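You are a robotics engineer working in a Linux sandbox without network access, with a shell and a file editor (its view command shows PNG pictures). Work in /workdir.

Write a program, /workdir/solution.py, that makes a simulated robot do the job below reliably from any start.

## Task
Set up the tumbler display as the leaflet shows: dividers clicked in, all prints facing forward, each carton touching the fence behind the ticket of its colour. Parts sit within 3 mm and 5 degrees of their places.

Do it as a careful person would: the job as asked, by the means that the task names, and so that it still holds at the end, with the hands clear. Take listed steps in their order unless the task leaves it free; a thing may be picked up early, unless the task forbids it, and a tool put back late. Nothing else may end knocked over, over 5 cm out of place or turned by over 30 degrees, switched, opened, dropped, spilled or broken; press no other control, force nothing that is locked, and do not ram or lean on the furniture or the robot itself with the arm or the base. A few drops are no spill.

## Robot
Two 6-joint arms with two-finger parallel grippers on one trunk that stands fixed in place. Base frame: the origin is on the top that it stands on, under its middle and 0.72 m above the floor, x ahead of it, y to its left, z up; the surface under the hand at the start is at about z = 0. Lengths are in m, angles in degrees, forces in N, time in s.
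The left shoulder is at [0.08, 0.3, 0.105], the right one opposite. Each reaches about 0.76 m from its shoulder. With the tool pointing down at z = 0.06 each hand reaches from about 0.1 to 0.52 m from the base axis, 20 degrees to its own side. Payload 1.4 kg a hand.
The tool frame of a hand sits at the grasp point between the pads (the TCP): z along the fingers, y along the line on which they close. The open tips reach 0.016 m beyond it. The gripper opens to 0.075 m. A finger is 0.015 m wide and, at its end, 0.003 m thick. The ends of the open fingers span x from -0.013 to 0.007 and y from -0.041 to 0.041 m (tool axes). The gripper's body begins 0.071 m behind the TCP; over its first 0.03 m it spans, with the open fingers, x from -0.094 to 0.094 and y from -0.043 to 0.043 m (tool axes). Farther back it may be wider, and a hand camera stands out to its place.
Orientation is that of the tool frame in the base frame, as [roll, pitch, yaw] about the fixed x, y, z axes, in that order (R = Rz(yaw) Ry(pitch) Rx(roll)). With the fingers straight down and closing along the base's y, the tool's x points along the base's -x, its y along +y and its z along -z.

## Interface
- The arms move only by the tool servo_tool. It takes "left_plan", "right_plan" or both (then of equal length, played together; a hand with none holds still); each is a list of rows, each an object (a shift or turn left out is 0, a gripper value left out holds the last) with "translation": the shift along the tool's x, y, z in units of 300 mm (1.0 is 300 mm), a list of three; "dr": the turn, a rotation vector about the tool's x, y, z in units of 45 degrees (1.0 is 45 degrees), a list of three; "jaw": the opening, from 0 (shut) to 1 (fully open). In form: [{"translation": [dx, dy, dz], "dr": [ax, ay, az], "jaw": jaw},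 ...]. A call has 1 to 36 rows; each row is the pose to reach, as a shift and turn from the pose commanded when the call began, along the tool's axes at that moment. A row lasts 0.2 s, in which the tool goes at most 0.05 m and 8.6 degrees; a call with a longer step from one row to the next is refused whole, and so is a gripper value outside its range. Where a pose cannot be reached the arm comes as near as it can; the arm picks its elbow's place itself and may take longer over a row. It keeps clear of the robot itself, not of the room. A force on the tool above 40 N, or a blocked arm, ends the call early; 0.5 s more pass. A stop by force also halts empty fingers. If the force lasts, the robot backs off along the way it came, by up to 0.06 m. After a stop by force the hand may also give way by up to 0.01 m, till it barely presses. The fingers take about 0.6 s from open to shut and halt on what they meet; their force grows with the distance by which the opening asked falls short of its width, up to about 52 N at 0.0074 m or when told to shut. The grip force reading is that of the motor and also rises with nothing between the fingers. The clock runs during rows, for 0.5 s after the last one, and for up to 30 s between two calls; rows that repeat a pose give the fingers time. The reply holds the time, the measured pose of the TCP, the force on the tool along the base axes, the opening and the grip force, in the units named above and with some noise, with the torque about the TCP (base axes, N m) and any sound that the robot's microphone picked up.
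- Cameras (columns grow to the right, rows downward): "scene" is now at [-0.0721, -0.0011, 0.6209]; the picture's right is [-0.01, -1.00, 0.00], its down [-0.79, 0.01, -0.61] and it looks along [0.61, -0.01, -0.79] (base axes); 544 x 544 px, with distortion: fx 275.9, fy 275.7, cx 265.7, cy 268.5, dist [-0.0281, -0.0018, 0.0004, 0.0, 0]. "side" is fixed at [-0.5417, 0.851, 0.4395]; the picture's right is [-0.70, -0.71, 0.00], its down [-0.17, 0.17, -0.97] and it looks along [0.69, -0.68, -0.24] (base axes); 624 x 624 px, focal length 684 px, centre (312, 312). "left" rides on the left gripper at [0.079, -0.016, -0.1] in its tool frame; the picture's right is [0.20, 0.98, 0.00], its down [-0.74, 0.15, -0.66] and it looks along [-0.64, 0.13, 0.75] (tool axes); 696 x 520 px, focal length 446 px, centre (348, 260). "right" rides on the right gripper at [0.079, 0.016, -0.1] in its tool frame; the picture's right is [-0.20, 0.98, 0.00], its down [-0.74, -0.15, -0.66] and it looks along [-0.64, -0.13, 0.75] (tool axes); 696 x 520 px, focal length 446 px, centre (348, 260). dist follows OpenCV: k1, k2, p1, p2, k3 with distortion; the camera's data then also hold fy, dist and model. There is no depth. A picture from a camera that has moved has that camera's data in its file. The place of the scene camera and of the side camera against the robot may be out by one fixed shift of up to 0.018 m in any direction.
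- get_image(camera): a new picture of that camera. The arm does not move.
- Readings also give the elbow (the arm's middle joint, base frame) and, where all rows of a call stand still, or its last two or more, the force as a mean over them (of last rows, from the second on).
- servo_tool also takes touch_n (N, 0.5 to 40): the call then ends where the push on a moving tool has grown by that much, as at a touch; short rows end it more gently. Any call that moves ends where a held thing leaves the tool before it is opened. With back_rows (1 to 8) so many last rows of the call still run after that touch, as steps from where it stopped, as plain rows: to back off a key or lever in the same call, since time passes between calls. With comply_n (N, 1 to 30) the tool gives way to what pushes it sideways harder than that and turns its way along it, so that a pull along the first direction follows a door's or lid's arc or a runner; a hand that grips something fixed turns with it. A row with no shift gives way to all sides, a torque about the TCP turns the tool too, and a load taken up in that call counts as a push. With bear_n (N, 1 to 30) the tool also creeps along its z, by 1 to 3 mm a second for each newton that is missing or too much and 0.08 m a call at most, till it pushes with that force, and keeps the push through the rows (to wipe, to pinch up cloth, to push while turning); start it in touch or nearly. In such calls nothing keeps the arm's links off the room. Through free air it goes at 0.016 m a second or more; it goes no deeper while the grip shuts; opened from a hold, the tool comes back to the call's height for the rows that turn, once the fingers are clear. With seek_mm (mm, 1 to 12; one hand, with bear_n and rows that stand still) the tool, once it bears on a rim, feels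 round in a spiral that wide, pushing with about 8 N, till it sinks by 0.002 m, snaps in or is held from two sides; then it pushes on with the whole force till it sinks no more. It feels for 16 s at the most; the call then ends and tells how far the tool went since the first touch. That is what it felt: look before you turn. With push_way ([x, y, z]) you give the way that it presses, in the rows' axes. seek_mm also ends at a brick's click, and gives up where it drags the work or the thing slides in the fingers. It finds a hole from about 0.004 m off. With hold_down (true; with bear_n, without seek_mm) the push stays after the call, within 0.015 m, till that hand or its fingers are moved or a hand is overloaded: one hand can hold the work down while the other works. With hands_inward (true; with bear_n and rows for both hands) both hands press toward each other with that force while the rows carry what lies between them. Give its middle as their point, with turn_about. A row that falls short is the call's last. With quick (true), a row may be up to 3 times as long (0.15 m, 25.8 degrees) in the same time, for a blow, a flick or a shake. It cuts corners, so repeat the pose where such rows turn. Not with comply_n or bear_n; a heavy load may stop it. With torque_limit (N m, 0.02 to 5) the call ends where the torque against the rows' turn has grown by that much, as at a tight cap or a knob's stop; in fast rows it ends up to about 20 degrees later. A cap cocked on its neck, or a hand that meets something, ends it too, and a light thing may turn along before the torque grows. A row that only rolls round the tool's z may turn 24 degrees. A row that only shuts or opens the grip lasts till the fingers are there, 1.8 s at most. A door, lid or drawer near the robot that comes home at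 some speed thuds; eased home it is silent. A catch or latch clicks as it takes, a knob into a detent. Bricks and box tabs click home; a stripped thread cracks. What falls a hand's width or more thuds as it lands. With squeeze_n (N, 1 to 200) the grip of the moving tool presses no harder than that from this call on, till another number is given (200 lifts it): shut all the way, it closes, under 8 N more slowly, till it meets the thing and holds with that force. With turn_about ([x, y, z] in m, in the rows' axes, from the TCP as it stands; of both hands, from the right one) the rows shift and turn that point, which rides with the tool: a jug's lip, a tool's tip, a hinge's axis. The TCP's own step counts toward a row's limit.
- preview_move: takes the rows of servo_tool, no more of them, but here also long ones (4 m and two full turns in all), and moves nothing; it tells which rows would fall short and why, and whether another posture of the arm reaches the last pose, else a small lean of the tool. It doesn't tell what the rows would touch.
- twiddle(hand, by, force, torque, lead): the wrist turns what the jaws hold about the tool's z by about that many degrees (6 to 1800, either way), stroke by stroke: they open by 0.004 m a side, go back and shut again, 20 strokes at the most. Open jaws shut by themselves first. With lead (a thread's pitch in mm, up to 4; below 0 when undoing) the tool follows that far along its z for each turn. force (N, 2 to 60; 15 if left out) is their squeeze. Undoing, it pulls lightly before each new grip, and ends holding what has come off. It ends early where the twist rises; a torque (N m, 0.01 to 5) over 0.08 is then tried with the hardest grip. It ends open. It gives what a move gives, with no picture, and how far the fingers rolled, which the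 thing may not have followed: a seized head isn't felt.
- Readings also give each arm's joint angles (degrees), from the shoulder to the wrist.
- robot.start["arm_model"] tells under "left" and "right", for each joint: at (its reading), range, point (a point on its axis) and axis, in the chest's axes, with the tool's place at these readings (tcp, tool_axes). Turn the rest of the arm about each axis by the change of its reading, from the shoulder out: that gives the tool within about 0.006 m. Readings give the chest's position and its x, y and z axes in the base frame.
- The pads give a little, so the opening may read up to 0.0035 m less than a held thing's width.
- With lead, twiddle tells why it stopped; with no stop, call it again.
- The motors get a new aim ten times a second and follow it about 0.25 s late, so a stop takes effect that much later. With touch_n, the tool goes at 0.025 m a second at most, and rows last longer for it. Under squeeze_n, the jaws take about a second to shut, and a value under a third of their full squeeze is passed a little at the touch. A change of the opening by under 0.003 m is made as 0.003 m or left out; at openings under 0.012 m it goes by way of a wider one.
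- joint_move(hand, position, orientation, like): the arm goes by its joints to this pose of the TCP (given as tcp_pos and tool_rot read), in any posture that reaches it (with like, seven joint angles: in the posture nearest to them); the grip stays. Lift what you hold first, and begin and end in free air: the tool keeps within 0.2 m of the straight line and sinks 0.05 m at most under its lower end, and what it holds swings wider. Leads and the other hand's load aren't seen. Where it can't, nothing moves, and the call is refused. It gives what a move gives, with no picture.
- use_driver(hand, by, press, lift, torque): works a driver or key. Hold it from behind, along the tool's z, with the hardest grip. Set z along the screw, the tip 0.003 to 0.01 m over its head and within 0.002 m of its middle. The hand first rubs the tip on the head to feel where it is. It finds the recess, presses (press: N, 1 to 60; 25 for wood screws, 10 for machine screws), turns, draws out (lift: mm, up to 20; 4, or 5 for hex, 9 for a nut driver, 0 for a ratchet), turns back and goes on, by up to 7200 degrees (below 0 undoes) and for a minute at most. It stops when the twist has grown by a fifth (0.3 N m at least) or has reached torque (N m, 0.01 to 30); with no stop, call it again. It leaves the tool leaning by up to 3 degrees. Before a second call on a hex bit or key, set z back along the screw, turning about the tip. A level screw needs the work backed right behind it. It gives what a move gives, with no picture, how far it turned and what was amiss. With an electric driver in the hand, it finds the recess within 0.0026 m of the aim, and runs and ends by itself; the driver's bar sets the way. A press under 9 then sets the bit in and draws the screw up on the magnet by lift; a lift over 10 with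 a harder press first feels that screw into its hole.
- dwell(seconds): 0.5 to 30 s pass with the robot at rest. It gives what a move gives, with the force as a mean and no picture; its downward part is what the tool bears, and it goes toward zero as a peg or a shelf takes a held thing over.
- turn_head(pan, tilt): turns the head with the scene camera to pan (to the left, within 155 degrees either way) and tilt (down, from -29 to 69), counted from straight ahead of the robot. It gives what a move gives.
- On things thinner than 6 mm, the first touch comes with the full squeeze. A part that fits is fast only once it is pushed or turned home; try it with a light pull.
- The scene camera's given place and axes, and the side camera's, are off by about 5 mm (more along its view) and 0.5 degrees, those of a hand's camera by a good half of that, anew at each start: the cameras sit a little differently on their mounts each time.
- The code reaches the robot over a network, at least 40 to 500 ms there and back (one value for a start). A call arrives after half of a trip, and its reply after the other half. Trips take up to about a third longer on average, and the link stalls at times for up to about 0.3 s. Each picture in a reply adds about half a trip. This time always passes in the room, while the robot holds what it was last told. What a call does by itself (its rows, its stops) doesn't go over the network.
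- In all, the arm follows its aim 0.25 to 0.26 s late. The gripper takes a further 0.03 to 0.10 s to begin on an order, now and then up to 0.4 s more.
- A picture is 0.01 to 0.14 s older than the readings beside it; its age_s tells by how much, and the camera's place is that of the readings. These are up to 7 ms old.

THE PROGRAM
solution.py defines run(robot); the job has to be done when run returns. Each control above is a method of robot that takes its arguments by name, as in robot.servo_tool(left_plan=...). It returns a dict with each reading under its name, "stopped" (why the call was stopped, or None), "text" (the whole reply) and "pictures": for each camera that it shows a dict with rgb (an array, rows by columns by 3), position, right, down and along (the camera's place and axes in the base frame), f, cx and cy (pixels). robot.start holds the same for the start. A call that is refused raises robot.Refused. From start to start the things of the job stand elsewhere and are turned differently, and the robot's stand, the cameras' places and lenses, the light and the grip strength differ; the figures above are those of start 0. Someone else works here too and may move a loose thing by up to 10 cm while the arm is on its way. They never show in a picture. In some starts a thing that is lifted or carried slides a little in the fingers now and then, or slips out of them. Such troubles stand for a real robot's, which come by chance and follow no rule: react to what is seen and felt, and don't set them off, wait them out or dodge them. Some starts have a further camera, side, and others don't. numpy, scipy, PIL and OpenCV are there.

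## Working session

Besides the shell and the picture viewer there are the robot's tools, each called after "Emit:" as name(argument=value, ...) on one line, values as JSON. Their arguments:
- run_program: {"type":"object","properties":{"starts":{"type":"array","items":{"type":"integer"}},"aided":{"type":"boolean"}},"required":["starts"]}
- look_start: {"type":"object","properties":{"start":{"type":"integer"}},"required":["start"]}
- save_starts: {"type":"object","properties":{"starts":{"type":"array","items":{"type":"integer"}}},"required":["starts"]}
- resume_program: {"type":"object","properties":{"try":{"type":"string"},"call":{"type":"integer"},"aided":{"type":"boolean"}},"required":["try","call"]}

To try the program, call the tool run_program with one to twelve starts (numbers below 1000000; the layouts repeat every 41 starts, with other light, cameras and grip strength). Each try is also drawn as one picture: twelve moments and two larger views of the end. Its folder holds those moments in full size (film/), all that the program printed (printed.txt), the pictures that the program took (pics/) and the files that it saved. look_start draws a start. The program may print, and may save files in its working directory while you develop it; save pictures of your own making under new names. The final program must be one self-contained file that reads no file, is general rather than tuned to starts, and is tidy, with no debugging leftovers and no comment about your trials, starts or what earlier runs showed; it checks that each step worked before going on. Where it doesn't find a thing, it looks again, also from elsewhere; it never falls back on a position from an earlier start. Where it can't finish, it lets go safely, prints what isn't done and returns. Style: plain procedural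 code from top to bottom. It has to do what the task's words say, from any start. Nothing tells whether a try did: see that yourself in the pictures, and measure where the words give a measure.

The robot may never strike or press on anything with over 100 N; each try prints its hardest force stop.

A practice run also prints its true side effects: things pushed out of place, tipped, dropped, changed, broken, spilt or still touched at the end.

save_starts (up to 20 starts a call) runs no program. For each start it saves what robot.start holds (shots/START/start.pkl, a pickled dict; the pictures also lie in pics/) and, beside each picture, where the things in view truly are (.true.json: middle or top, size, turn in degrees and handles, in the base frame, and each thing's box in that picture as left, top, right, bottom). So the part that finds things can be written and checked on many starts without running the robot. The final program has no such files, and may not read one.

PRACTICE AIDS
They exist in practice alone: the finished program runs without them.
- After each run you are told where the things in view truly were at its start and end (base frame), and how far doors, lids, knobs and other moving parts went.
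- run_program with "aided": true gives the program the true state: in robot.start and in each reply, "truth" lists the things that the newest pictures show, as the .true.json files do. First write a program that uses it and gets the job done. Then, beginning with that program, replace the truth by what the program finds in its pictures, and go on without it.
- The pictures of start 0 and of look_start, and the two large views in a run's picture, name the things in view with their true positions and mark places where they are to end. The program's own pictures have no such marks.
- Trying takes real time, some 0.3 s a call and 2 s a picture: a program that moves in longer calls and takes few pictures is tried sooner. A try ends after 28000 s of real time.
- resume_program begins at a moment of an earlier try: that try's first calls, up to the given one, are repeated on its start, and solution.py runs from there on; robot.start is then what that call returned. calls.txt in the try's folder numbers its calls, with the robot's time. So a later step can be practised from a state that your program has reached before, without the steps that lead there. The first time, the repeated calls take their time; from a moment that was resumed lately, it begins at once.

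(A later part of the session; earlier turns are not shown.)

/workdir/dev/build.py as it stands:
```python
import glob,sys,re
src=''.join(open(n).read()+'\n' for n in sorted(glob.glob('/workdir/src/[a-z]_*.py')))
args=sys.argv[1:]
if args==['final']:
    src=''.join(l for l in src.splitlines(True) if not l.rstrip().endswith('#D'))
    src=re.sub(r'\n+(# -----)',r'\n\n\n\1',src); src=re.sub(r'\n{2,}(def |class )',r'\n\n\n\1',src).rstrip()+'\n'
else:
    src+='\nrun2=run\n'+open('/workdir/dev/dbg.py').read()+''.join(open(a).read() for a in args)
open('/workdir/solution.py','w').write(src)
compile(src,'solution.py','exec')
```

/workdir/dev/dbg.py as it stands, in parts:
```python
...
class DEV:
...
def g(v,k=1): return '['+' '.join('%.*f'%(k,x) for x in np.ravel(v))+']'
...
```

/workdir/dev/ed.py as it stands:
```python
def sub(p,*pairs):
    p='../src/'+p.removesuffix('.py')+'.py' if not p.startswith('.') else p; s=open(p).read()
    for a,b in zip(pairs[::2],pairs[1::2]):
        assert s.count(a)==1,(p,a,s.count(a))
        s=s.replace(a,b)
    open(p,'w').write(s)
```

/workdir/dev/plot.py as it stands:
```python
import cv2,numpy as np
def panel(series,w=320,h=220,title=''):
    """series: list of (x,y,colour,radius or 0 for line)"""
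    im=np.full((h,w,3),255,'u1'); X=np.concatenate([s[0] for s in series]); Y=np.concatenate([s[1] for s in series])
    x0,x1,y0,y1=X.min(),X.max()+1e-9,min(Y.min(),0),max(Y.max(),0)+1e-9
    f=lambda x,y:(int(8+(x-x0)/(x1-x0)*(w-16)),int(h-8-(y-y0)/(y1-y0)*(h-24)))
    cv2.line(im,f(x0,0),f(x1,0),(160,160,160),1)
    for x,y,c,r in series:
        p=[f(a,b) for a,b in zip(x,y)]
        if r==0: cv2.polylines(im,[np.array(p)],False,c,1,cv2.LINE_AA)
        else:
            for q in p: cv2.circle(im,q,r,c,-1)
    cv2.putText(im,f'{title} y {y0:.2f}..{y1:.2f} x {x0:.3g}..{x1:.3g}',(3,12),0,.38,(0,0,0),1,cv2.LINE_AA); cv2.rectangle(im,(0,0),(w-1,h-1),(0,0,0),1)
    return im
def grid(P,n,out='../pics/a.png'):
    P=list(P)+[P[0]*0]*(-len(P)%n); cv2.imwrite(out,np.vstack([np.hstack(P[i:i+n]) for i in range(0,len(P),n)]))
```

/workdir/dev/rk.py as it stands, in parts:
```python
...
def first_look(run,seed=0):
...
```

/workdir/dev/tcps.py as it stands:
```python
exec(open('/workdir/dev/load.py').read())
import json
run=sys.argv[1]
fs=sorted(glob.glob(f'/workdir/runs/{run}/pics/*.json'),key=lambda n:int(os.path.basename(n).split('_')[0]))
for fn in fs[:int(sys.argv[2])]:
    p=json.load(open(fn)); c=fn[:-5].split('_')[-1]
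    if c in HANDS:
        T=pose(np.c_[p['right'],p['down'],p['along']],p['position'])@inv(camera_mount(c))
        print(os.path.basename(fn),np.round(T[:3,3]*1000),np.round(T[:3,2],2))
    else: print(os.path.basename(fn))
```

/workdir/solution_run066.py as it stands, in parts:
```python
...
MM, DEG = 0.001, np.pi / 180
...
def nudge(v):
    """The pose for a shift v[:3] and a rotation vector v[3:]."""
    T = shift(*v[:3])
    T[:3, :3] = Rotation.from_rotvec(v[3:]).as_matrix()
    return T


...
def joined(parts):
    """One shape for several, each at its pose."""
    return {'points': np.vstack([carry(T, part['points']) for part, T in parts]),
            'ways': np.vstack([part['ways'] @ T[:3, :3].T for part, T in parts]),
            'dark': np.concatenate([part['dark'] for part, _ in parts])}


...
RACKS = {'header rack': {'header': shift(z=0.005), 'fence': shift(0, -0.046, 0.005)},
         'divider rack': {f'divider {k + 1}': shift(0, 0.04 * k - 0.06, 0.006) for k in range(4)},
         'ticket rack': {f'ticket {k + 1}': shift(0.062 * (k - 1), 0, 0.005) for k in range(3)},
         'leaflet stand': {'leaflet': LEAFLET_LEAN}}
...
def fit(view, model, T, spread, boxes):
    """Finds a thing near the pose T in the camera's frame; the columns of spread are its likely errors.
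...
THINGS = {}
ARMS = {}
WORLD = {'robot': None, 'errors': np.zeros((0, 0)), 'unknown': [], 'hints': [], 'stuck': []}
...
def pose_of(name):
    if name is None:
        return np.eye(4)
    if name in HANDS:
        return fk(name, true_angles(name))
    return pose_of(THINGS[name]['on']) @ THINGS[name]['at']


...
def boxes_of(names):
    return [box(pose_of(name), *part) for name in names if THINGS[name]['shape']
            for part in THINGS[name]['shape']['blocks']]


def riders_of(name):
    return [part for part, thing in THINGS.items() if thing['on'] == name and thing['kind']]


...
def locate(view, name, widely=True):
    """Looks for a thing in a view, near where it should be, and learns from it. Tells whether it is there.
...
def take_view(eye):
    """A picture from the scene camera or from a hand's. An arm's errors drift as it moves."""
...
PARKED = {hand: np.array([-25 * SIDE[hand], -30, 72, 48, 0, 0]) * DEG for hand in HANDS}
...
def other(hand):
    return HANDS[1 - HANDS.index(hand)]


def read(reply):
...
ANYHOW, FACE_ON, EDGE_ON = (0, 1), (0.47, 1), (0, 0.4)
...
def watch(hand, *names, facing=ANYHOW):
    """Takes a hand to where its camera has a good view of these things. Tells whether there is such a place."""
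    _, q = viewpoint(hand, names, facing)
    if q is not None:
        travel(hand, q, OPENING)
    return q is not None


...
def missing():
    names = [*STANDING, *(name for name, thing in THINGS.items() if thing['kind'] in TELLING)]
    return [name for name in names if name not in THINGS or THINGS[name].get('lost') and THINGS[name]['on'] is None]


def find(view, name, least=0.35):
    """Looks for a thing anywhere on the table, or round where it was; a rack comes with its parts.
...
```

View /workdir/pics/a.png

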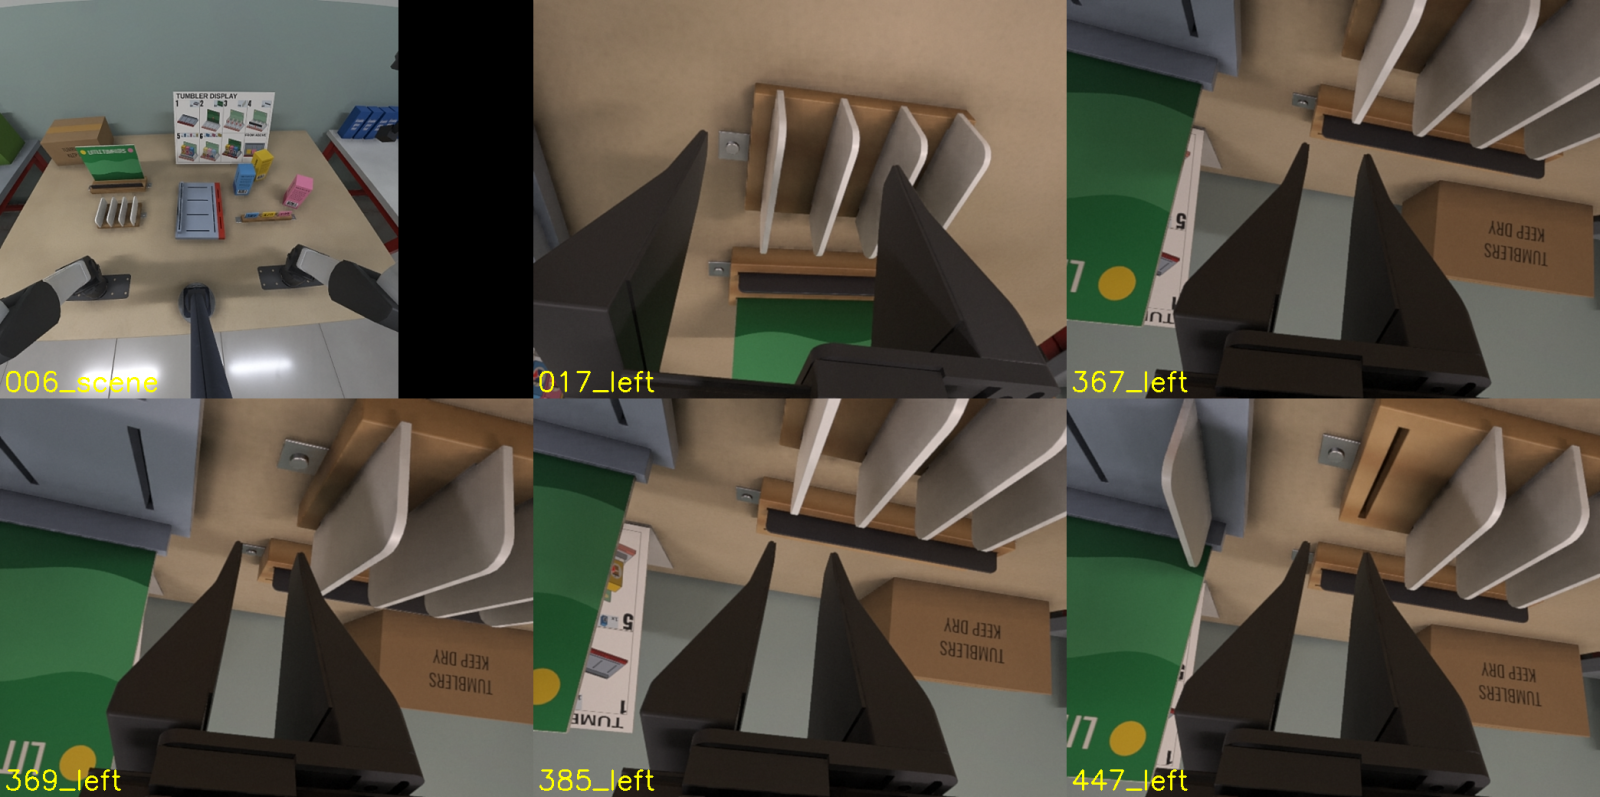

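```bash
cd /workdir/dev; python3 - <<'E'
from ed import sub
sub('l_survey', '''def inspect(name, hands, facing=ANYHOW):
''', '''def count_slots(view, rack):
    """A row of like parts looks much the same one slot further along. Puts their rack where it fits a view best."""
    here, parts, (first, second, *_) = pose_of(rack), [rack] + riders_of(rack), RACKS[rack].values()
    model = joined([(THINGS[part]['shape'], inv(here) @ pose_of(part)) for part in parts])
    own = [(to_box @ here, half) for to_box, half in boxes_of(parts)]
    places, scores = [here, here @ second @ inv(first), here @ first @ inv(second)], []
    for T in places:
        others = [(to_box @ T, half) for to_box, half in boxes_of(set(THINGS) - set(parts))]
        z, _, share, seen = fit(view, model, inv(pose_of(view['camera'])) @ T, ROUGHLY, own + others)
        scores.append(share * seen / (seen + 30) - 0.003 * z @ z + 0.06 * (T is here))
    DEV.say('  slots', rack, g(scores, 2))  #D
    THINGS[rack]['at'] = places[np.argmax(scores)]


def inspect(name, hands, facing=ANYHOW):
''',
'''            if watch(hand, name, *[base] * bool(base), facing=facing):
                parts''', '''            if watch(hand, name, *[base] * bool(base), facing=facing):
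                if len(riders_of(base or name)) == len(RACKS.get(base or name, ())) > 2:
                    count_slots(take_view(hand), base or name)
                parts''')
sub('f_search', '''        spread = np.diag([8 * MM, 8 * MM, 3 * MM, 1 * DEG, 1 * DEG, 7 * DEG])
        around = [(to_box @ T, half) for to_box, half in others]
        z, _, share, seen = fit(view, model, inv(camera) @ T, spread, own + around)
        T = T @ nudge(spread @ z)
''', '''        around = [(to_box @ T, half) for to_box, half in others]
        z, _, share, seen = fit(view, model, inv(camera) @ T, ROUGHLY, own + around)
        T = T @ nudge(ROUGHLY @ z)
''',
'''          'white': (0, 359.9, 0, 0.2)}
''', '''          'white': (0, 359.9, 0, 0.2)}
# The likely errors of a pose on the table that is only roughly known.
ROUGHLY = np.diag([8 * MM, 8 * MM, 3 * MM, 1 * DEG, 1 * DEG, 7 * DEG])
''')
E
python3 build.py; cat load.py; ls -d /workdir/runs/*/pics | wc -l; for d in /workdir/runs/*/pics; do n=$(ls $d | wc -l); if [ $n -gt 40 ]; then echo $d $n $(ls $d | grep png | sort -n | sed -n 4,14p | tr '\n' ' '); fi; done | cut -c15-220; nproc
```

```text
OFFLINE=1
import glob,pickle,time,sys
exec(''.join(open(n).read() for n in sorted(glob.glob('/workdir/src/[a-y]_*.py')))+open('/workdir/dev/dbg.py').read())
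np.set_printoptions(precision=2,suppress=True,linewidth=190)
from plot import *
import os; os.makedirs('/workdir/pics/v',exist_ok=True); DEV.out='/workdir/pics/v'
25
058_start3010/pics 742 000_side.png 002_left.png 005_right.png 007_scene.png 010_left.png 014_right.png 018_left.png 021_left.png 025_right.png 028_right.png 029_scene.png
058_start3011/pics 620 000_side.png 002_left.png 005_right.png 006_scene.png 009_scene.png 012_scene.png 014_scene.png 016_left.png 020_right.png 025_left.png 029_right.png
058_start3040/pics 970 000_side.png 002_left.png 005_right.png 006_scene.png 009_scene.png 012_scene.png 014_scene.png 016_left.png 020_right.png 024_right.png 029_right.png
060_start2999/pics 332 1099_right.png 1101_right.png 1105_right.png 1108_right.png 1112_left.png 1113_right.png 1115_left.png 1116_right.png 1152_right.png 1155_right.png 1159_right.png
061_start2999/pics 486 1099_right.png 1101_right.png 1105_right.png 1107_right.png 1111_left.png 1112_right.png 1114_left.png 1115_right.png 1147_right.png 1150_right.png 1153_right.png
062_start2999/pics 66 1099_right.png 1101_right.png 1105_scene.png 1106_right.png 1110_scene.png 1111_right.png 1113_scene.png 1115_right.png 1116_right.png 1118_right.png 1120_right.png
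063_start2999/pics 252 1099_right.png 1101_right.png 1105_scene.png 1106_right.png 1107_scene.png 1109_scene.png 1110_right.png 1111_scene.png 1113_scene.png 1114_right.png 1115_scene.png
064_start3012/pics 964 000_side.png 002_left.png 005_right.png 006_scene.png 009_scene.png 012_scene.png 014_scene.png 016_left.png 020_right.png 025_left.png 029_right.png
064_start3013/pics 1260 000_side.png 002_left.png 005_right.png 006_scene.png 009_left.png 013_right.png 017_left.png 020_left.png 024_right.png 026_right.png 027_scene.png
064_start3014/pics 668 000_side.png 002_left.png 005_right.png 006_scene.png 009_left.png 013_right.png 017_left.png 019_left.png 023_right.png 024_scene.png 030_left.png
064_start3015/pics 864 000_side.png 002_left.png 005_right.png 007_scene.png 010_left.png 014_right.png 018_left.png 021_left.png 025_right.png 027_right.png 028_scene.png
064_start3016/pics 724 000_side.png 002_left.png 005_right.png 006_scene.png 009_left.png 013_right.png 017_left.png 019_left.png 023_right.png 024_scene.png 030_left.png
065_start3017/pics 758 000_side.png 002_left.png 005_right.png 006_scene.png 009_scene.png 012_scene.png 014_scene.png 016_right.png 021_right.png 025_right.png 031_left.png
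065_start3018/pics 880 000_side.png 002_left.png 005_right.png 006_scene.png 009_left.png 013_right.png 017_left.png 020_left.png 024_right.png 025_scene.png 031_left.png
065_start3019/pics 612 000_side.png 002_left.png 005_right.png 006_scene.png 009_left.png 013_right.png 017_left.png 020_left.png 024_right.png 026_right.png 027_scene.png
065_start3020/pics 984 000_side.png 003_left.png 005_right.png 006_scene.png 009_left.png 013_right.png 017_left.png 020_left.png 024_right.png 026_right.png 027_scene.png
065_start3021/pics 822 000_side.png 002_left.png 005_right.png 006_scene.png 009_left.png 014_right.png 018_left.png 020_left.png 024_right.png 025_scene.png 029_right.png
066_start3022/pics 408 000_side.png 002_left.png 005_right.png 006_scene.png 009_left.png 013_right.png 017_left.png 019_left.png 023_right.png 024_scene.png 030_left.png
066_start3023/pics 614 000_side.png 002_left.png 005_right.png 006_scene.png 009_scene.png 013_left.png 017_right.png 021_left.png 023_left.png 027_right.png 028_scene.png
066_start3024/pics 648 000_side.png 002_left.png 005_right.png 006_scene.png 009_left.png 013_right.png 017_left.png 020_left.png 024_right.png 026_right.png 027_scene.png
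066_start3025/pics 1186 000_side.png 002_left.png 005_right.png 006_scene.png 009_left.png 013_right.png 017_left.png 019_left.png 023_right.png 024_scene.png 028_right.png
066_start3026/pics 740 000_side.png 002_left.png 006_right.png 007_scene.png 010_left.png 014_right.png 018_left.png 021_left.png 025_right.png 028_right.png 029_scene.png
2
```

```bash
cd /workdir/dev; cat > rk5.py <<'E'
exec(open('/workdir/dev/rk.py').read().split("if __name__")[0])
for run in sys.argv[1:]:
    DEV.say=lambda *a:0
    view=first_look(run,0)
    for name in missing(): find(view,name)
    R=WORLD['robot']
    while R.left[0].endswith('scene.png'):
        view=take_view('scene')
        for name in missing(): find(view,name)
    if set(missing())-{'leaflet stand'}: print(run,'missing',missing()); continue
    for n in ('deck','deck','divider rack','header rack','ticket rack'):
        h=R.left[0][:-4].split('_')[-1]
        ARMS[other(h)]['q']=PARKED[other(h)].copy()
        view=take_view(h)
        if n in ('divider rack','ticket rack'):
            at=THINGS[n]['at'].copy(); a,b=list(RACKS[n].values())[:2]; out=[]
            for k in (0,1,-1):
                THINGS[n]['at']=at@np.linalg.matrix_power(b@inv(a),k)
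                DEV.say=lambda *a:out.append(a[2]); t=time.time()
                count_slots(view,n)
                out.append('ok' if norm(THINGS[n]['at']-at)<1e-6 else 'WRONG')
            print(run,n[:4],*out,round(time.time()-t,1),flush=True); THINGS[n]['at']=at; DEV.say=lambda *a:0
        locate(view,n)
E
(python3 rk5.py 058_start3010 064_start3013 064_start3014 064_start3015 064_start3016 065_start3018 065_start3019 > /tmp/a.txt 2>&1 &
python3 rk5.py 065_start3020 065_start3021 066_start3022 066_start3023 066_start3024 066_start3025 066_start3026 > /tmp/b.txt 2>&1; wait); cat /tmp/a.txt /tmp/b.txt
```

```text
058_start3010 divi [0.91 0.77 0.66] ok [0.64 0.50 0.85] ok [0.72 0.85 0.61] ok 0.3
058_start3010 tick [0.87 0.68 0.55] ok [0.74 0.56 0.81] ok [0.61 0.81 0.37] ok 0.3
064_start3013 divi [0.93 0.80 0.56] ok [0.86 0.50 0.87] ok [0.85 0.87 0.39] ok 0.3
064_start3013 tick [0.86 0.52 0.51] ok [0.58 0.34 0.80] ok [0.57 0.80 0.36] ok 0.3
064_start3014 divi [0.90 0.67 0.63] ok [0.73 0.45 0.84] ok [0.69 0.84 0.52] ok 0.4
064_start3014 tick [0.82 0.55 0.55] ok [0.61 0.36 0.76] ok [0.61 0.76 0.36] ok 0.3
064_start3015 divi [0.89 0.65 0.59] ok [0.71 0.42 0.83] ok [0.65 0.83 0.47] ok 0.4
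064_start3015 tick [0.64 0.42 0.54] ok [0.48 0.34 0.58] ok [0.60 0.58 0.48] WRONG 0.3
064_start3016 divi [0.91 0.60 0.62] ok [0.66 0.43 0.85] ok [0.83 0.85 0.48] ok 0.4
064_start3016 tick [0.88 0.62 0.70] ok [0.68 0.40 0.82] ok [0.76 0.82 0.59] ok 0.3
065_start3018 divi [0.89 0.75 0.62] ok [0.63 0.43 0.83] ok [0.68 0.83 0.48] ok 0.4
065_start3018 tick [0.79 0.48 0.63] ok [0.54 0.31 0.73] ok [0.69 0.73 0.52] ok 0.3
065_start3019 divi [0.90 0.68 0.58] ok [0.74 0.58 0.84] ok [0.64 0.84 0.45] ok 0.3
065_start3019 tick [0.82 0.54 0.65] ok [0.59 0.37 0.76] ok [0.71 0.76 0.55] ok 0.3
065_start3020 divi [0.87 0.74 0.62] ok [0.59 0.51 0.82] ok [0.68 0.81 0.54] ok 0.3
065_start3020 tick [0.88 0.67 0.54] ok [0.73 0.56 0.82] ok [0.60 0.82 0.39] ok 0.3
065_start3021 divi [0.86 0.69 0.53] ok [0.75 0.55 0.80] ok [0.78 0.80 0.33] ok 0.3
065_start3021 tick [0.87 0.61 0.65] ok [0.67 0.47 0.81] ok [0.71 0.81 0.46] ok 0.3
066_start3022 divi [0.90 0.76 0.61] ok [0.61 0.34 0.84] ok [0.82 0.84 0.48] ok 0.4
066_start3022 tick [0.85 0.56 0.63] ok [0.62 0.35 0.79] ok [0.69 0.77 0.49] ok 0.3
066_start3023 divi [0.92 0.65 0.66] ok [0.85 0.57 0.86] ok [0.85 0.86 0.46] ok 0.4
066_start3023 tick [0.83 0.68 0.61] ok [0.74 0.58 0.77] ok [0.67 0.77 0.45] ok 0.3
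066_start3024 divi [0.91 0.79 0.77] ok [0.66 0.45 0.85] ok [0.66 0.85 0.49] ok 0.4
066_start3024 tick [0.82 0.70 0.67] ok [0.76 0.57 0.76] ok [0.73 0.76 0.38] ok 0.3
066_start3025 divi [0.88 0.66 0.66] ok [0.72 0.58 0.82] ok [0.72 0.82 0.50] ok 0.4
066_start3025 tick [0.77 0.55 0.50] ok [0.61 0.42 0.71] ok [0.57 0.72 0.34] ok 0.4
066_start3026 divi [0.90 0.59 0.76] ok [0.65 0.54 0.84] ok [0.60 0.84 0.35] ok 0.4
066_start3026 tick [0.81 0.55 0.47] ok [0.61 0.33 0.76] ok [0.50 0.75 0.31] ok 0.3
```

```bash
cd /workdir/dev; python3 - <<'E'
from ed import sub
sub('l_survey', "- 0.003 * z @ z + 0.06 * (T is here))", "- 0.008 * z @ z + 0.03 * (T is here))")
E
(python3 rk5.py 058_start3010 064_start3013 064_start3014 064_start3015 064_start3016 065_start3018 065_start3019 > /tmp/a.txt 2>&1 &
python3 rk5.py 065_start3020 065_start3021 066_start3022 066_start3023 066_start3024 066_start3025 066_start3026 > /tmp/b.txt 2>&1; wait); cat /tmp/a.txt /tmp/b.txt
```

```text
058_start3010 divi [0.87 0.63 0.66] ok [0.60 0.37 0.84] ok [0.69 0.84 0.60] ok 0.4
058_start3010 tick [0.84 0.67 0.54] ok [0.70 0.55 0.80] ok [0.57 0.80 0.31] ok 0.3
064_start3013 divi [0.90 0.68 0.56] ok [0.71 0.50 0.87] ok [0.69 0.87 0.39] ok 0.4
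064_start3013 tick [0.82 0.51 0.51] ok [0.54 0.34 0.79] ok [0.54 0.79 0.36] ok 0.3
064_start3014 divi [0.87 0.66 0.63] ok [0.69 0.44 0.84] ok [0.66 0.84 0.52] ok 0.4
064_start3014 tick [0.79 0.55 0.55] ok [0.58 0.28 0.76] ok [0.58 0.76 0.36] ok 0.3
064_start3015 divi [0.86 0.65 0.59] ok [0.68 0.42 0.83] ok [0.62 0.83 0.47] ok 0.4
064_start3015 tick [0.60 0.41 0.53] ok [0.44 0.32 0.57] ok [0.55 0.57 0.46] ok 0.3
064_start3016 divi [0.87 0.59 0.62] ok [0.62 0.43 0.84] ok [0.67 0.84 0.48] ok 0.4
064_start3016 tick [0.84 0.61 0.69] ok [0.64 0.39 0.81] ok [0.72 0.81 0.57] ok 0.3
065_start3018 divi [0.86 0.61 0.61] ok [0.60 0.43 0.83] ok [0.64 0.83 0.48] ok 0.4
065_start3018 tick [0.75 0.48 0.62] ok [0.51 0.31 0.72] ok [0.65 0.72 0.51] ok 0.4
065_start3019 divi [0.85 0.66 0.56] ok [0.69 0.56 0.82] ok [0.59 0.82 0.43] ok 0.3
065_start3019 tick [0.78 0.52 0.64] ok [0.55 0.34 0.75] ok [0.67 0.75 0.55] ok 0.3
065_start3020 divi [0.84 0.62 0.61] ok [0.56 0.38 0.81] ok [0.65 0.81 0.54] ok 0.4
065_start3020 tick [0.85 0.67 0.54] ok [0.70 0.56 0.82] ok [0.57 0.82 0.39] ok 0.3
065_start3021 divi [0.82 0.69 0.52] ok [0.72 0.55 0.79] ok [0.61 0.79 0.33] ok 0.3
065_start3021 tick [0.83 0.60 0.64] ok [0.63 0.46 0.80] ok [0.67 0.80 0.45] ok 0.3
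066_start3022 divi [0.86 0.63 0.61] ok [0.57 0.34 0.83] ok [0.65 0.83 0.48] ok 0.4
066_start3022 tick [0.82 0.56 0.62] ok [0.59 0.33 0.79] ok [0.65 0.76 0.48] ok 0.3
066_start3023 divi [0.89 0.65 0.66] ok [0.69 0.44 0.86] ok [0.69 0.86 0.46] ok 0.4
066_start3023 tick [0.80 0.68 0.61] ok [0.71 0.57 0.77] ok [0.64 0.77 0.45] ok 0.3
066_start3024 divi [0.86 0.65 0.60] ok [0.60 0.43 0.83] ok [0.60 0.83 0.46] ok 0.4
066_start3024 tick [0.78 0.69 0.65] ok [0.72 0.56 0.75] ok [0.68 0.75 0.36] ok 0.2
066_start3025 divi [0.85 0.66 0.65] ok [0.69 0.45 0.82] ok [0.68 0.82 0.49] ok 0.4
066_start3025 tick [0.74 0.54 0.49] ok [0.57 0.41 0.71] ok [0.53 0.71 0.33] ok 0.4
066_start3026 divi [0.87 0.59 0.63] ok [0.62 0.43 0.84] ok [0.57 0.84 0.34] ok 0.4
066_start3026 tick [0.77 0.54 0.46] ok [0.57 0.32 0.75] ok [0.46 0.74 0.29] ok 0.2
```

```bash
cd /workdir; sed -n 140,420p src/h_parts.py; cat src/i_cartons.py
```

```text
            here = at + way * ((now - at) @ way - 0.0005 * force)
            put(hand, name, [(pose_for(here), -0.4 * way - (0, 0, peck))], end)
            DEV.trail.append(np.r_[offset(name, end)[:3] / MM, -peck])  #D
            if offset(name, end)[2] < start[2] - 0.0017:
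                DEV.felt(way, start, True)  #D
                return offset(name, end)[:3], True
        force = max(0.0, force + 0.5 * (gone < 0.0007) - 0.4 * (gone > 0.0025))
        if force > most or now @ way > mark:
            break
    DEV.felt(way, start, force > most and not peck)  #D
    return now, force > most and not peck


def bearable(name, end):
    """The pushes (N) along a held plate and down that a corner of its foot takes without its turning in the fingers."""
    x, _, z = inv(THINGS[name]['at'])[:3, 3]
    lever = abs(end * HANDLING[THINGS[name]['kind']]['foot'] / 2 - x)
    return np.clip(0.22 / z, 1.4, 2.4), np.clip(0.25 / lever, 2, 3.5)


def find_slot(hand, name):
    """Lowers one corner of a held plate beside its slot, and feels for the slot and then for its end.
    The place is moved to where it was felt. Gives that end and the side that the plate leans to."""
    kind, goal, rim = THINGS[name]['kind'], THINGS['place']['at'], THINGS['place']['depth']
    ways = [(end, side) for end in (-1, 1) for side in (-1, 1) if kind != 'ticket' or side < 0]
    q = ik(hand, np.array([[tool_for(name, entering(kind, *way, (0, 0, z))) for way in ways]
                           for z in (rim + 0.02, rim - 0.005)]))
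    room = np.minimum(clearance(hand, q, hand_balls(hand, 0.004), obstacles()) / MM, slack(q)).min(0)
    liking = [2 * bearable(name, end)[1] + 2 * end * goal[1, 0] - 3 * side * goal[1, 1] * (kind == 'fence')
              for end, side in ways]
    end, side = ways[(np.minimum(room, 12) + liking - 20 * (room < 0)).argmax()]
    DEV.say('  ways', g(room), end, side, g(bearable(name, end)))  #D
    pose_for, inset = partial(entering, kind, end, side), 0.005 - 0.002 * (end * goal[1, 0] < -0.5)
    along, down = bearable(name, end)
    approach(hand, tool_for(name, pose_for((-end * inset, -side * 0.003, rim + 0.03))), 'place')
    eyes = observe(hand, name)
    for back in (0.0035, 0.005, 0.0025, 0.0065):
        measure(eyes, name, end)
        at = np.array([-end * inset, -side * back, rim + 0.007])
        glide(hand, [tool_for(name, pose_for(at + (0, 0, z))) for z in (0.006, 0.003)], 0.005)
        measure(eyes, name, end)
        corner = pose_of('place') @ shift(end * HANDLING[kind]['foot'] / 2)
        settle(hand, tool_for(name, pose_for(at)), corner[:3, 3] + (0, 0, at[2]))
        top, rests = feel(hand, name, end, pose_for, at, (0, 0, -1), 0.006 - rim, 1.4)
        at[2] = top[2] - 0.001
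        now, sunk = feel(hand, name, end, pose_for, at, (0, side, 0), 0.005, 3.4, 1.3, down) if rests else (top, False)
        if sunk and abs(now[1]) < 0.0045:
            at[1:] = now[1], top[2] - HANDLING[kind]['deep']
            now, stops = feel(hand, name, end, pose_for, at, (end, 0, 0), 0.009, along, 0.8)
            put(hand, name, [(pose_for((now[0], *at[1:])), (0, 0, -1.5))], end)
            now = offset(name, end)[:3]
            DEV.say('  felt', f(now - (0, 0, rim)), 'top', f(top - (0, 0, rim)), stops)  #D
            if stops and now[2] < top[2] - 0.0012:
                THINGS['place']['at'] = goal @ shift(end * max(end * now[0] - 0.0008, -0.0025), now[1], top[2] - rim)
                return end, side
        glide(hand, [shift(z=rim + 0.014 - offset(name, end)[2]) @ pose_of(hand)], 0.005)
    raise Trouble(f'the {name} does not find its slot')


def check_seat(name, margins=0):
    """Takes a close look at a part that was set in, and more while it seems off. Tells whether it sits right, with
    these margins (mm and degrees). A carton is judged by the middle one of the looks, and less strictly each time."""
    kind, thing, misses = THINGS[name]['kind'], THINGS[name], []
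    limits = (np.array(HANDLING[kind]['within']) + 0.3 * thing.get('seatings', 0) - margins) * np.repeat([MM, DEG], 3)
    facing, sizes, looks = FACE_ON, (1, 0.7, 3, 3.5, 1.5, 0.4), 2
    if kind == 'carton':
        facing, sizes, looks = ANYHOW, (3, 7, 0.5, 0.5, 0.5, 3), 3
    set_thing('place', thing['on'], thing['home'], [0] * 6)
    thing['at'] = thing['home']
    for hand in best_eyes(name, facing) * looks:
        set_thing(name, thing['on'], thing['home'], sizes)
        if inspect(name, [hand], facing):
            DEV.say('  seat', name, f(offset(name)))  #D
            DEV.check(name)  #D
            misses.append(offset(name))
            right = (np.abs(np.median(misses, 0) if kind == 'carton' else misses[-1]) <= limits).all()
            if right or len(misses) == looks:
                return right
    return False if misses else lose(name)


def release(hand, name, margins=0):
    """Lets a part go in its place and checks that it sits there."""
    set_thing(name, THINGS['place']['on'], THINGS[name]['home'], IN_SLOT)
    let_go(hand, HANDLING[THINGS[name]['kind']]['loose'])
    if not check_seat(name, margins):
        raise Trouble(f'the {name} does not sit right')


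def insert(hand, name):
    """Sets a held plate into its slot and presses it home; a divider must click."""
    kind, rim = THINGS[name]['kind'], THINGS['place']['depth']
    ARMS[hand]['heard'] = ''
    end, side = find_slot(hand, name)
    force = (end * 0.8 * bearable(name, end)[0], 0, -1.5)
    levelling = [(entering(kind, end, side, (end * 0.001, 0, rim - deep), tilt, lean), force)
                 for deep, tilt, lean in ((0.006, 1, 1), (0.006, 1, 0), (0.008, 0, 0))]
    put(hand, name, levelling + [(np.eye(4), (0, 0, -2))], end)
    DEV.say('  level', f(offset(name)))  #D
    if max(offset(name, end)[2] for end in (-1, 1)) > rim - 0.001:
        raise Trouble(f'the {name} sticks on the rim of its slot')
    clicks, before = kind == 'divider' and THINGS['place']['on'] == 'deck', 2
    for force in (12, 18, 24, 30, 35) if clicks else (4, 7, 11):
        put(hand, name, [(np.eye(4), (0, 0, -before)), (np.eye(4), (0, 0, -force))])
        DEV.say('  press', force, f(offset(name)), ARMS[hand]['force'], [x for x in ARMS[hand]['heard'].splitlines() if 'heard' in x])  #D
        before, home = force, 'snap' in ARMS[hand]['heard'] if clicks else offset(name)[2] < 0.001
        if home:
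            break
    put(hand, name, [(np.eye(4), (0, 0, -force)) for force in (before, 1, 0)], step=0.006)
    if not home and (clicks or offset(name)[2] > rim / 2):
        raise Trouble(f'the {name} does not go home')
    release(hand, name)


def top_of(hand, name):
    """How far forward the top of a seated plate leans in the play of its slot, as a hand's camera sees it;
    NaN if it doesn't."""
    thing = THINGS[name]
    set_thing(name, thing['on'], thing['home'], (0.7, 0.4, 0.4, 4.2, 0.3, 0.3))
    found = name in look([hand], thing['on'], name)
    top = inv(thing['home']) @ thing['at'] @ shift(z=SIZE[thing['kind']][2] * MM)
    DEV.say('  lean', name, found, g(-top[1, 3] / MM), ARMS[hand]['width'])  #D
    DEV.check(name)  #D
    return -top[1, 3] if found else np.nan


def leans(name):
    """Looks along a seated plate from two places. Tells whether it leans by nearly all of its play; for the fence,
    which the cartons back, only forward counts."""
    tops = []
    for hand in np.repeat(best_eyes(name, EDGE_ON), 2):
        if len(tops) < 2:
            park(other(hand))
            top = top_of(hand, name) if watch(hand, name, THINGS[name]['on'], facing=EDGE_ON) else np.nan
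            tops += [] if np.isnan(top) else [top]
    top = sum(tops) / max(1, len(tops))
    return top > 0.0012 if name == 'fence' else abs(top) > 0.002


def tip_ticket(hand, name, guide):
    """Rocks a ticket between the opened fingers, so that it drops home, and leans it back as far as it goes.
    Then the hand stands still and the fingers close by small steps, until the ticket is just past upright.
    That draws its foot to the middle of the slot, where it can't lean far to either side."""
    ARMS[hand]['away'] = inv(guide) @ shift(z=0.03) @ guide
    swinging = shift(z=-0.096 - carry(guide, spots((-13, 7), [0], [16]))[:, 2].min()) @ guide
    for _ in range(5):
        for opening, y in ((0.013, 2.5), (0.013, -2.5), (0.013, 7), (0.013, 2.5), (0.024, -3.5)):
            if abs(ARMS[hand]['width'] - opening) > 0.002:
                grip(hand, opening)
            glide(hand, [pose_of('place') @ shift(z=0.125) @ turn(0, y / 96) @ swinging], 0.002)
        start = top_of(hand, name)
        if np.isnan(start):
            continue
        for opening in np.arange(23, 5, -1) * MM:
            grip(hand, opening + 0.0042)
            grip(hand, opening)
            if top_of(hand, name) - start > 0.0037:
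                break
        grip(hand, max(0.02, opening + 0.0042))
        if 0.0035 < top_of(hand, name) - start < 0.0049:
            break
    let_go(hand, ARMS[hand]['width'])


def nudge_plate(name):
    """Brings a hand to a plate that leans, and stands it up: a ticket between the opened fingers, the fence
    with the shut ones from the front, each time a little farther. Tells whether a hand gets there."""
    thing = THINGS[name]
    guides, dislike, opening = NUDGES[thing['kind']]
    tools = pose_of('place') @ guides
    eases = np.array([ease(hand, np.stack([tools, shift(z=0.03) @ tools]), opening, obstacles(name)) for hand in HANDS])
    if eases.max() <= 0:
        return False
    idle = np.c_[[parked(hand) for hand in HANDS]]
    liking = eases - 0.5 * dislike + RANDOM.uniform(0, 0.15, eases.shape) - 0.2 * idle
    k, chosen = np.unravel_index(np.where(eases > 0, liking, -9).argmax(), eases.shape)
    hand, guide = HANDS[k], guides[chosen]
    DEV.say('NUDGE', name, hand, f(guide), eases.max())  #D
    park(other(hand))
    approach(hand, pose_of('place') @ shift(z=0.03) @ guide, name, opening)
    ARMS[hand]['away'] = inv(guide) @ shift(0, -0.012 * (name == 'fence'), 0.03) @ guide
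    advance = [(0, 0.0055 + 0.0015 * thing['nudges'], 0)] * (name == 'fence')
    for at in [(0, 0, 0.016), (0, 0, 0)] + advance:
        look([hand], thing['on'], name)
        goal = pose_of('place') @ shift(*at) @ guide
        settle(hand, goal, (goal @ shift(z=0.016))[:3, 3])
    thing['nudges'] += 1
    if name == 'fence':
        DEV.check(name)  #D
        let_go(hand, 0)
    else:
        tip_ticket(hand, name, guide)
    return True


def straighten(name):
    """Nudges a seated plate for as long as it leans in its slot, three times at the most. The fence is nudged once
    in any case, for the cartons leave it leaning forward."""
    thing = THINGS[name]
    while not check_seat(name) or name == 'fence' and not thing['nudges'] or leans(name):
        if thing['nudges'] >= 3 or not nudge_plate(name):
            print(f'The {name} may lean in its slot.')
            return


def insert_ticket(hand, name):
    """Puts a ticket's foot into its slot, then stands it up with the opened fingers, so that it drops home."""
    rim = THINGS['place']['depth']
    end, side = find_slot(hand, name)
    put(hand, name, [(entering('ticket', end, side, (end * 0.001, 0, rim - 0.004), tilt), (end * 1.5, 0, -1.5))
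                     for tilt in (1, 0, 0)], end)
    DEV.say('  level', f(offset(name)))  #D
    if max(offset(name, end)[2] for end in (-1, 1)) > rim - 0.0008:
        raise Trouble(f'the {name} sticks on the rim of its slot')
    put(hand, name, [(inv(pose_of('place')) @ pose_of(name), (0, 0, 0))])
    guide = TICKET_GUIDE @ inv(THINGS[name]['at'])
    set_thing(name, THINGS['place']['on'], THINGS[name]['home'], IN_SLOT)
    grip(hand, 0.008)
    tip_ticket(hand, name, guide)
    if not check_seat(name):
        straighten(name)

# ---------------------------------------------------------------- the cartons


def free_places(name):
    """Poses for a carton on the bare table, clear of all else."""
    places = place(RANDOM.uniform(0.15, 0.48, 3000), RANDOM.uniform(-0.6, 0.6, 3000),
                   RANDOM.uniform(-np.pi, np.pi, 3000))
    places = places[gap(carry(places, spots([0], [0], (10, 120))), 0.04, obstacles(name)[1:]) > 0.035]
    view, round_it = take_view('scene'), carry(places, spots((-55, 0, 55), (-55, 0, 55), [1]))
    seen = visible(view, round_it.reshape(-1, 3)).reshape(-1, 9)
    bare = pixel(painted(view, ['table', 'wood']), project(view, carry(inv(pose_of(view['camera'])), round_it)))
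    return places[(seen & ~bare).sum(1) < 2][:250]


def free_spot(name, goal):
    """A pose on the table to which a hand can bring a carton: one from which a hand can take it on to its goal,
    or without a goal, one that is out of the deck's way. Also gives the score of the worse of those grasps."""
    places = free_places(name)
    first = grasp_scores(name, pose_of(name)[None], places).max((0, 2))
    second = first if goal is None else np.maximum(grasp_scores(name, places, goal[None]).max((0, 2)), -3)
    far = norm(places[:, :2, 3] - pose_of('deck')[:2, 3], axis=1)
    k = (first + second + (8 * np.minimum(far, 0.45) if goal is None else -far)).argmax()
    return places[k], min(first[k], second[k])


def on_a_side(name, places):
    """Poses for a part that lies at these places, on one side or another."""
    return places @ LYING[kind_of(name)] @ turn(2, np.arange(len(places)) * (90 if name in CARTONS else 180) * DEG)


def look_at_held(hand, name):
    """Looks how a part sits in the fingers, ever more widely. Tells by how much it has swung there."""
    before = THINGS[name]['at']
    for sizes in (IN_HAND, SWUNG, SWUNG):
        slid(name, sizes)
        if look([hand, 'scene'], name):
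            break
    return norm(twist(inv(before) @ THINGS[name]['at'])[3:])


def set_down(hand, name, spot):
    """Puts a held carton on a spot of the table."""
    travel(hand, reach(hand, shift(z=0.04) @ spot @ inv(THINGS[name]['at'])))
    if look_at_held(hand, name) > 12 * DEG:
        raise Trouble(f'the {name} has swung in the fingers')
    if glide(hand, [shift(z=z) @ spot @ inv(THINGS[name]['at']) for z in (0.03, 0.004, -0.004)], 0.004):
        raise Trouble(f'the hand met something with the {name}')
    DEV.say('  set', f(inv(spot) @ pose_of(name)), ARMS[hand]['force'])  #D
    glide(hand, [pose_of(hand)])
    set_thing(name, None, shift(*(pose_of(name) - spot)[:2, 3]) @ spot, (4, 4, 0.1, 0, 0, 3))
    let_go(hand, HANDLING['carton']['loose'])
    if not look([hand, 'scene'], name):
        lose(name)


def move_carton(name, spot):
    _, hand, grasp, _ = best_grasp(name, spot[None])
    DEV.say('TURN', name, hand, f(spot))  #D
    park(other(hand))
    take(hand, name, grasp)
    set_down(hand, name, spot)


def make_room(name, within, aside):
    """Moves the nearest carton that can be moved away from a thing, but for those set aside before.
    Tells whether there was one."""
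    far = {carton: norm(pose_of(carton)[:2, 3] - pose_of(name)[:2, 3]) for carton in CARTONS}
    for carton in sorted(CARTONS, key=far.get):
        if THINGS[carton]['on'] is None and 0 < far[carton] < within and carton not in aside and not lies(carton):
            spot, score = free_spot(carton, None)
            if score > -1:
                aside.append(carton)
                move_carton(carton, spot)
                return True
    return False


def stand_up(name):
    """Stands a fallen carton on its foot again. Where no grasp does that, it is first turned as it lies."""
    vote, aside = 0, []
    for hand in nearer_first(pose_of(name)[:3, 3]) * 2:
        if abs(vote) < 0.5 and inspect(name, [hand]):
            vote += read_ends(take_view(hand), name)
            DEV.say('  ends', name, vote)  #D
    if not vote:
        lose(name)
    if vote < 0:
        set_thing(name, None, upended(name), ON_TABLE, votes=np.zeros(4))
    for _ in range(5):
        spot, score = free_spot(name, None)
        if score > -0.2:
            return move_carton(name, spot)
        places = free_places(name)
        lying = on_a_side(name, places)
        scores = np.minimum(grasp_scores(name, pose_of(name)[None], lying).max((0, 2)),
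                            grasp_scores(name, lying, places[::-1]).max((0, 2)))
        if score > -1 and (aside or scores.max() < score + 0.2):
            return move_carton(name, spot)
        if scores.max() > -1:
            aside.append(name)
            move_carton(name, lying[scores.argmax()])
        elif not make_room(name, 0.2, aside):
            break
    raise Trouble(f'no hand can stand the {name} up')


def find_lane(hand, name):
    """Brings a held carton over its lane and lowers it between the dividers, one edge first."""
    pose_for = partial(entering, 'carton', 1, 1)
    approach(hand, tool_for(name, pose_for((0.011, 0.008, 0.075), lean=0)), 'place')
    eyes = observe(hand, name)
    measure(eyes, name)
    if THINGS[name]['votes'].argmax():
        raise Trouble(f'the {name} faces the wrong way')
    rim = 0.046
    for x in (-0.003, -0.006, 0, -0.009):
        glide(hand, [tool_for(name, pose_for((x, 0.008, z), lean=0)) for z in (0.062, 0.056)], 0.005)
        measure(eyes, name)
        settle(hand, tool_for(name, pose_for((x, 0.008, rim + 0.006), lean=0)), pose_of('place')[:3, 3] + (0, 0, 0.052))
        put(hand, name, [(pose_for((x, 0.008, rim + z), tilt, 0), (0, 0, 0)) for x, z, tilt in
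                         ((x, 0.006, 1), (x, -0.0045, 1), (0.004, -0.0055, 1), (0.004, -0.007, 0), (0.001, -0.008, 0))])
        level = partial(pose_for, tilt=0, lean=0)
        at, rests = feel(hand, name, 0, level, np.array([0.001, 0.008, rim]), (0, 0, -1), -0.03, 2)
        if not rests:
            glide(hand, [tool_for(name, pose_for((0, 0.008, z), 0)) for z in (0.027, 0.007)], 0.005)
            return eyes
        rim = np.clip(at[2], 0.039, 0.05)
    raise Trouble(f'the {name} does not find its lane')


def push_up(hand, name, x):
    """Feels for the deck under a held carton and then for the fence before it.
    One that is held by its sides would swing in the fingers, so it goes only just as far as the fence."""
    pose_for, at = partial(entering, 'carton', 0, 1, tilt=0), np.array([x, 0.008, 0.007])
    swings = abs(THINGS[name]['at'][1, 0]) > 0.5
    settle(hand, tool_for(name, pose_for(at)), pose_of('place')[:3, 3])
    at[2] = feel(hand, name, 0, pose_for, at, (0, 0, -1), 0.006, 1.4)[0][2] + 0.001
    at[1] = feel(hand, name, 0, pose_for, at, (0, -1, 0), 0.0018 if swings else 0.008, 2)[0][1]
    if swings:
        stages = [(0.001, 1, 0, 0.3), (0.002, 1, 0, 0.7)]
    else:
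        stages = [(0.001, 1, 1, 0.5), (0.002, 0, 0.5, 1), (0.002, 0, 0, 1)]
    stages = [(pose_for(at - (0, 0, z), lean=lean), (0, -force, -down)) for z, lean, force, down in stages]
    put(hand, name, stages, step=0.002)
    DEV.say('  pushed', f(offset(name)))  #D
    DEV.check(name)  #D


def shelve(hand, name):
    """Stands a held carton in the middle of its lane and slides it up to the fence, foot first."""
    eyes, x = observe(hand, name) if in_lane(name) else find_lane(hand, name), 0
    THINGS['fence']['nudges'] = 0
    if measure(eyes, name)[2] > 0.022:
        raise Trouble(f'the {name} does not go down in its lane')
    for _ in range(4):
        push_up(hand, name, x)
        miss = measure(eyes, name)[0]
        if abs(miss) < 0.001:
            break
        x = np.clip(x - 0.5 * miss, -0.0015, 0.0015)
    THINGS[name]['seatings'] = THINGS[name].get('seatings', 0) + 1
    release(hand, name, (1.2, 0.3, 0, 0, 0, 0))
```

```bash
cd /workdir; cat runs/066_start3025/printed.txt; cat dev/front.py; python3 dev/tcps.py 066_start3025 2000 | tail -22; ls runs/066_start3025/film
```

```text
Trouble: the yellow carton does not sit right
Trouble: the blue carton does not sit right
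The display is set up.
# usage: front.py RUN:x,y,yaw ...  shows the late hand picture that sees the display's front best
import sys,cv2,numpy as np,glob,json,os
ims=[]
for a in sys.argv[1:]:
    R,p=a.split(':'); x,y,w=map(float,p.split(',')); w=np.radians(w); n=np.array([np.sin(w),-np.cos(w),0]); c=np.array([x,y,70])/1e3+0.05*n
    fs=sorted(glob.glob(f'/workdir/runs/{R}/pics/*.json'),key=lambda s:int(os.path.basename(s).split('_')[0]))[-45:]
    best=[]
    for fn in fs:
        d=json.load(open(fn)); v=c-d['position']; r=np.linalg.norm(v); v/=r
        best.append((min(-v@n,.75)+3*min(0,v@d['along']-.95)-abs(r-.3)*1.0,fn,d,v))
    s,fn,d,v=max(best,key=lambda b:b[0]); i=cv2.imread(fn[:-4]+'png')
    if 'scene' in fn:
        u=np.array([v@d['right'],v@d['down']])/(v@d['along'])*276+270; u=u.astype(int); i=i[max(0,u[1]-70):u[1]+60,max(0,u[0]-87):u[0]+87]
    i=cv2.resize(i,(696,520),interpolation=cv2.INTER_CUBIC); cv2.putText(i,R[-4:]+' '+os.path.basename(fn)[:-5],(5,510),0,1,(0,255,255),2); ims.append(i)
c=min(3,len(ims))
while len(ims)%c: ims.append(ims[0]*0)
im=np.vstack([np.hstack(ims[i:i+c]) for i in range(0,len(ims),c)])
if im.shape[1]>1600: im=cv2.resize(im,None,fx=1600/im.shape[1],fy=1600/im.shape[1],interpolation=cv2.INTER_AREA)
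cv2.imwrite('/workdir/pics/a.png',im)
2085_right.json [368. -99. 114.] [ 0.42 -0.51 -0.75]
2088_right.json [ 305. -150.   83.] [ 0.31 -0.27 -0.91]
2089_right.json [ 305. -150.   83.] [ 0.31 -0.27 -0.91]
2091_right.json [ 347. -182.   82.] [ 0.3  -0.27 -0.91]
2096_right.json [ 346. -183.   68.] [ 0.3  -0.26 -0.92]
2110_right.json [ 346. -180.   50.] [ 0.28 -0.24 -0.93]
2113_right.json [ 346. -180.   49.] [ 0.28 -0.24 -0.93]
2116_right.json [ 346. -180.   49.] [ 0.28 -0.23 -0.93]
2119_right.json [ 346. -180.   51.] [ 0.28 -0.23 -0.93]
2122_right.json [ 346. -180.   51.] [ 0.28 -0.23 -0.93]
2125_right.json [ 346. -180.   51.] [ 0.28 -0.23 -0.93]
2128_right.json [ 346. -180.   51.] [ 0.28 -0.23 -0.93]
2131_right.json [ 346. -180.   51.] [ 0.28 -0.23 -0.93]
2134_right.json [ 347. -179.   51.] [ 0.29 -0.23 -0.93]
2137_right.json [ 347. -179.   51.] [ 0.28 -0.23 -0.93]
2139_right.json [ 347. -180.   51.] [ 0.28 -0.23 -0.93]
2144_right.json [ 279. -136.  112.] [ 0.32 -0.44 -0.84]
2146_right.json [ 336. -163.  206.] [ 0.1   0.23 -0.97]
2148_right.json [ 335. -163.  187.] [ 0.21  0.42 -0.88]
2150_right.json [ 386. -153.  225.] [ 0.33  0.24 -0.92]
2152_right.json [ 300. -213.  228.] [ 0.21  0.37 -0.91]
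2154_right.json [ 283. -275.  194.] [ 0.24  0.58 -0.78]
00_0s.png
01_593s.png
02_1267s.png
03_1333s.png
04_1505s.png
05_2251s.png
06_2283s.png
07_2295s.png
08_2325s.png
09_2332s.png
10_2555s.png
11_2759s.png
```

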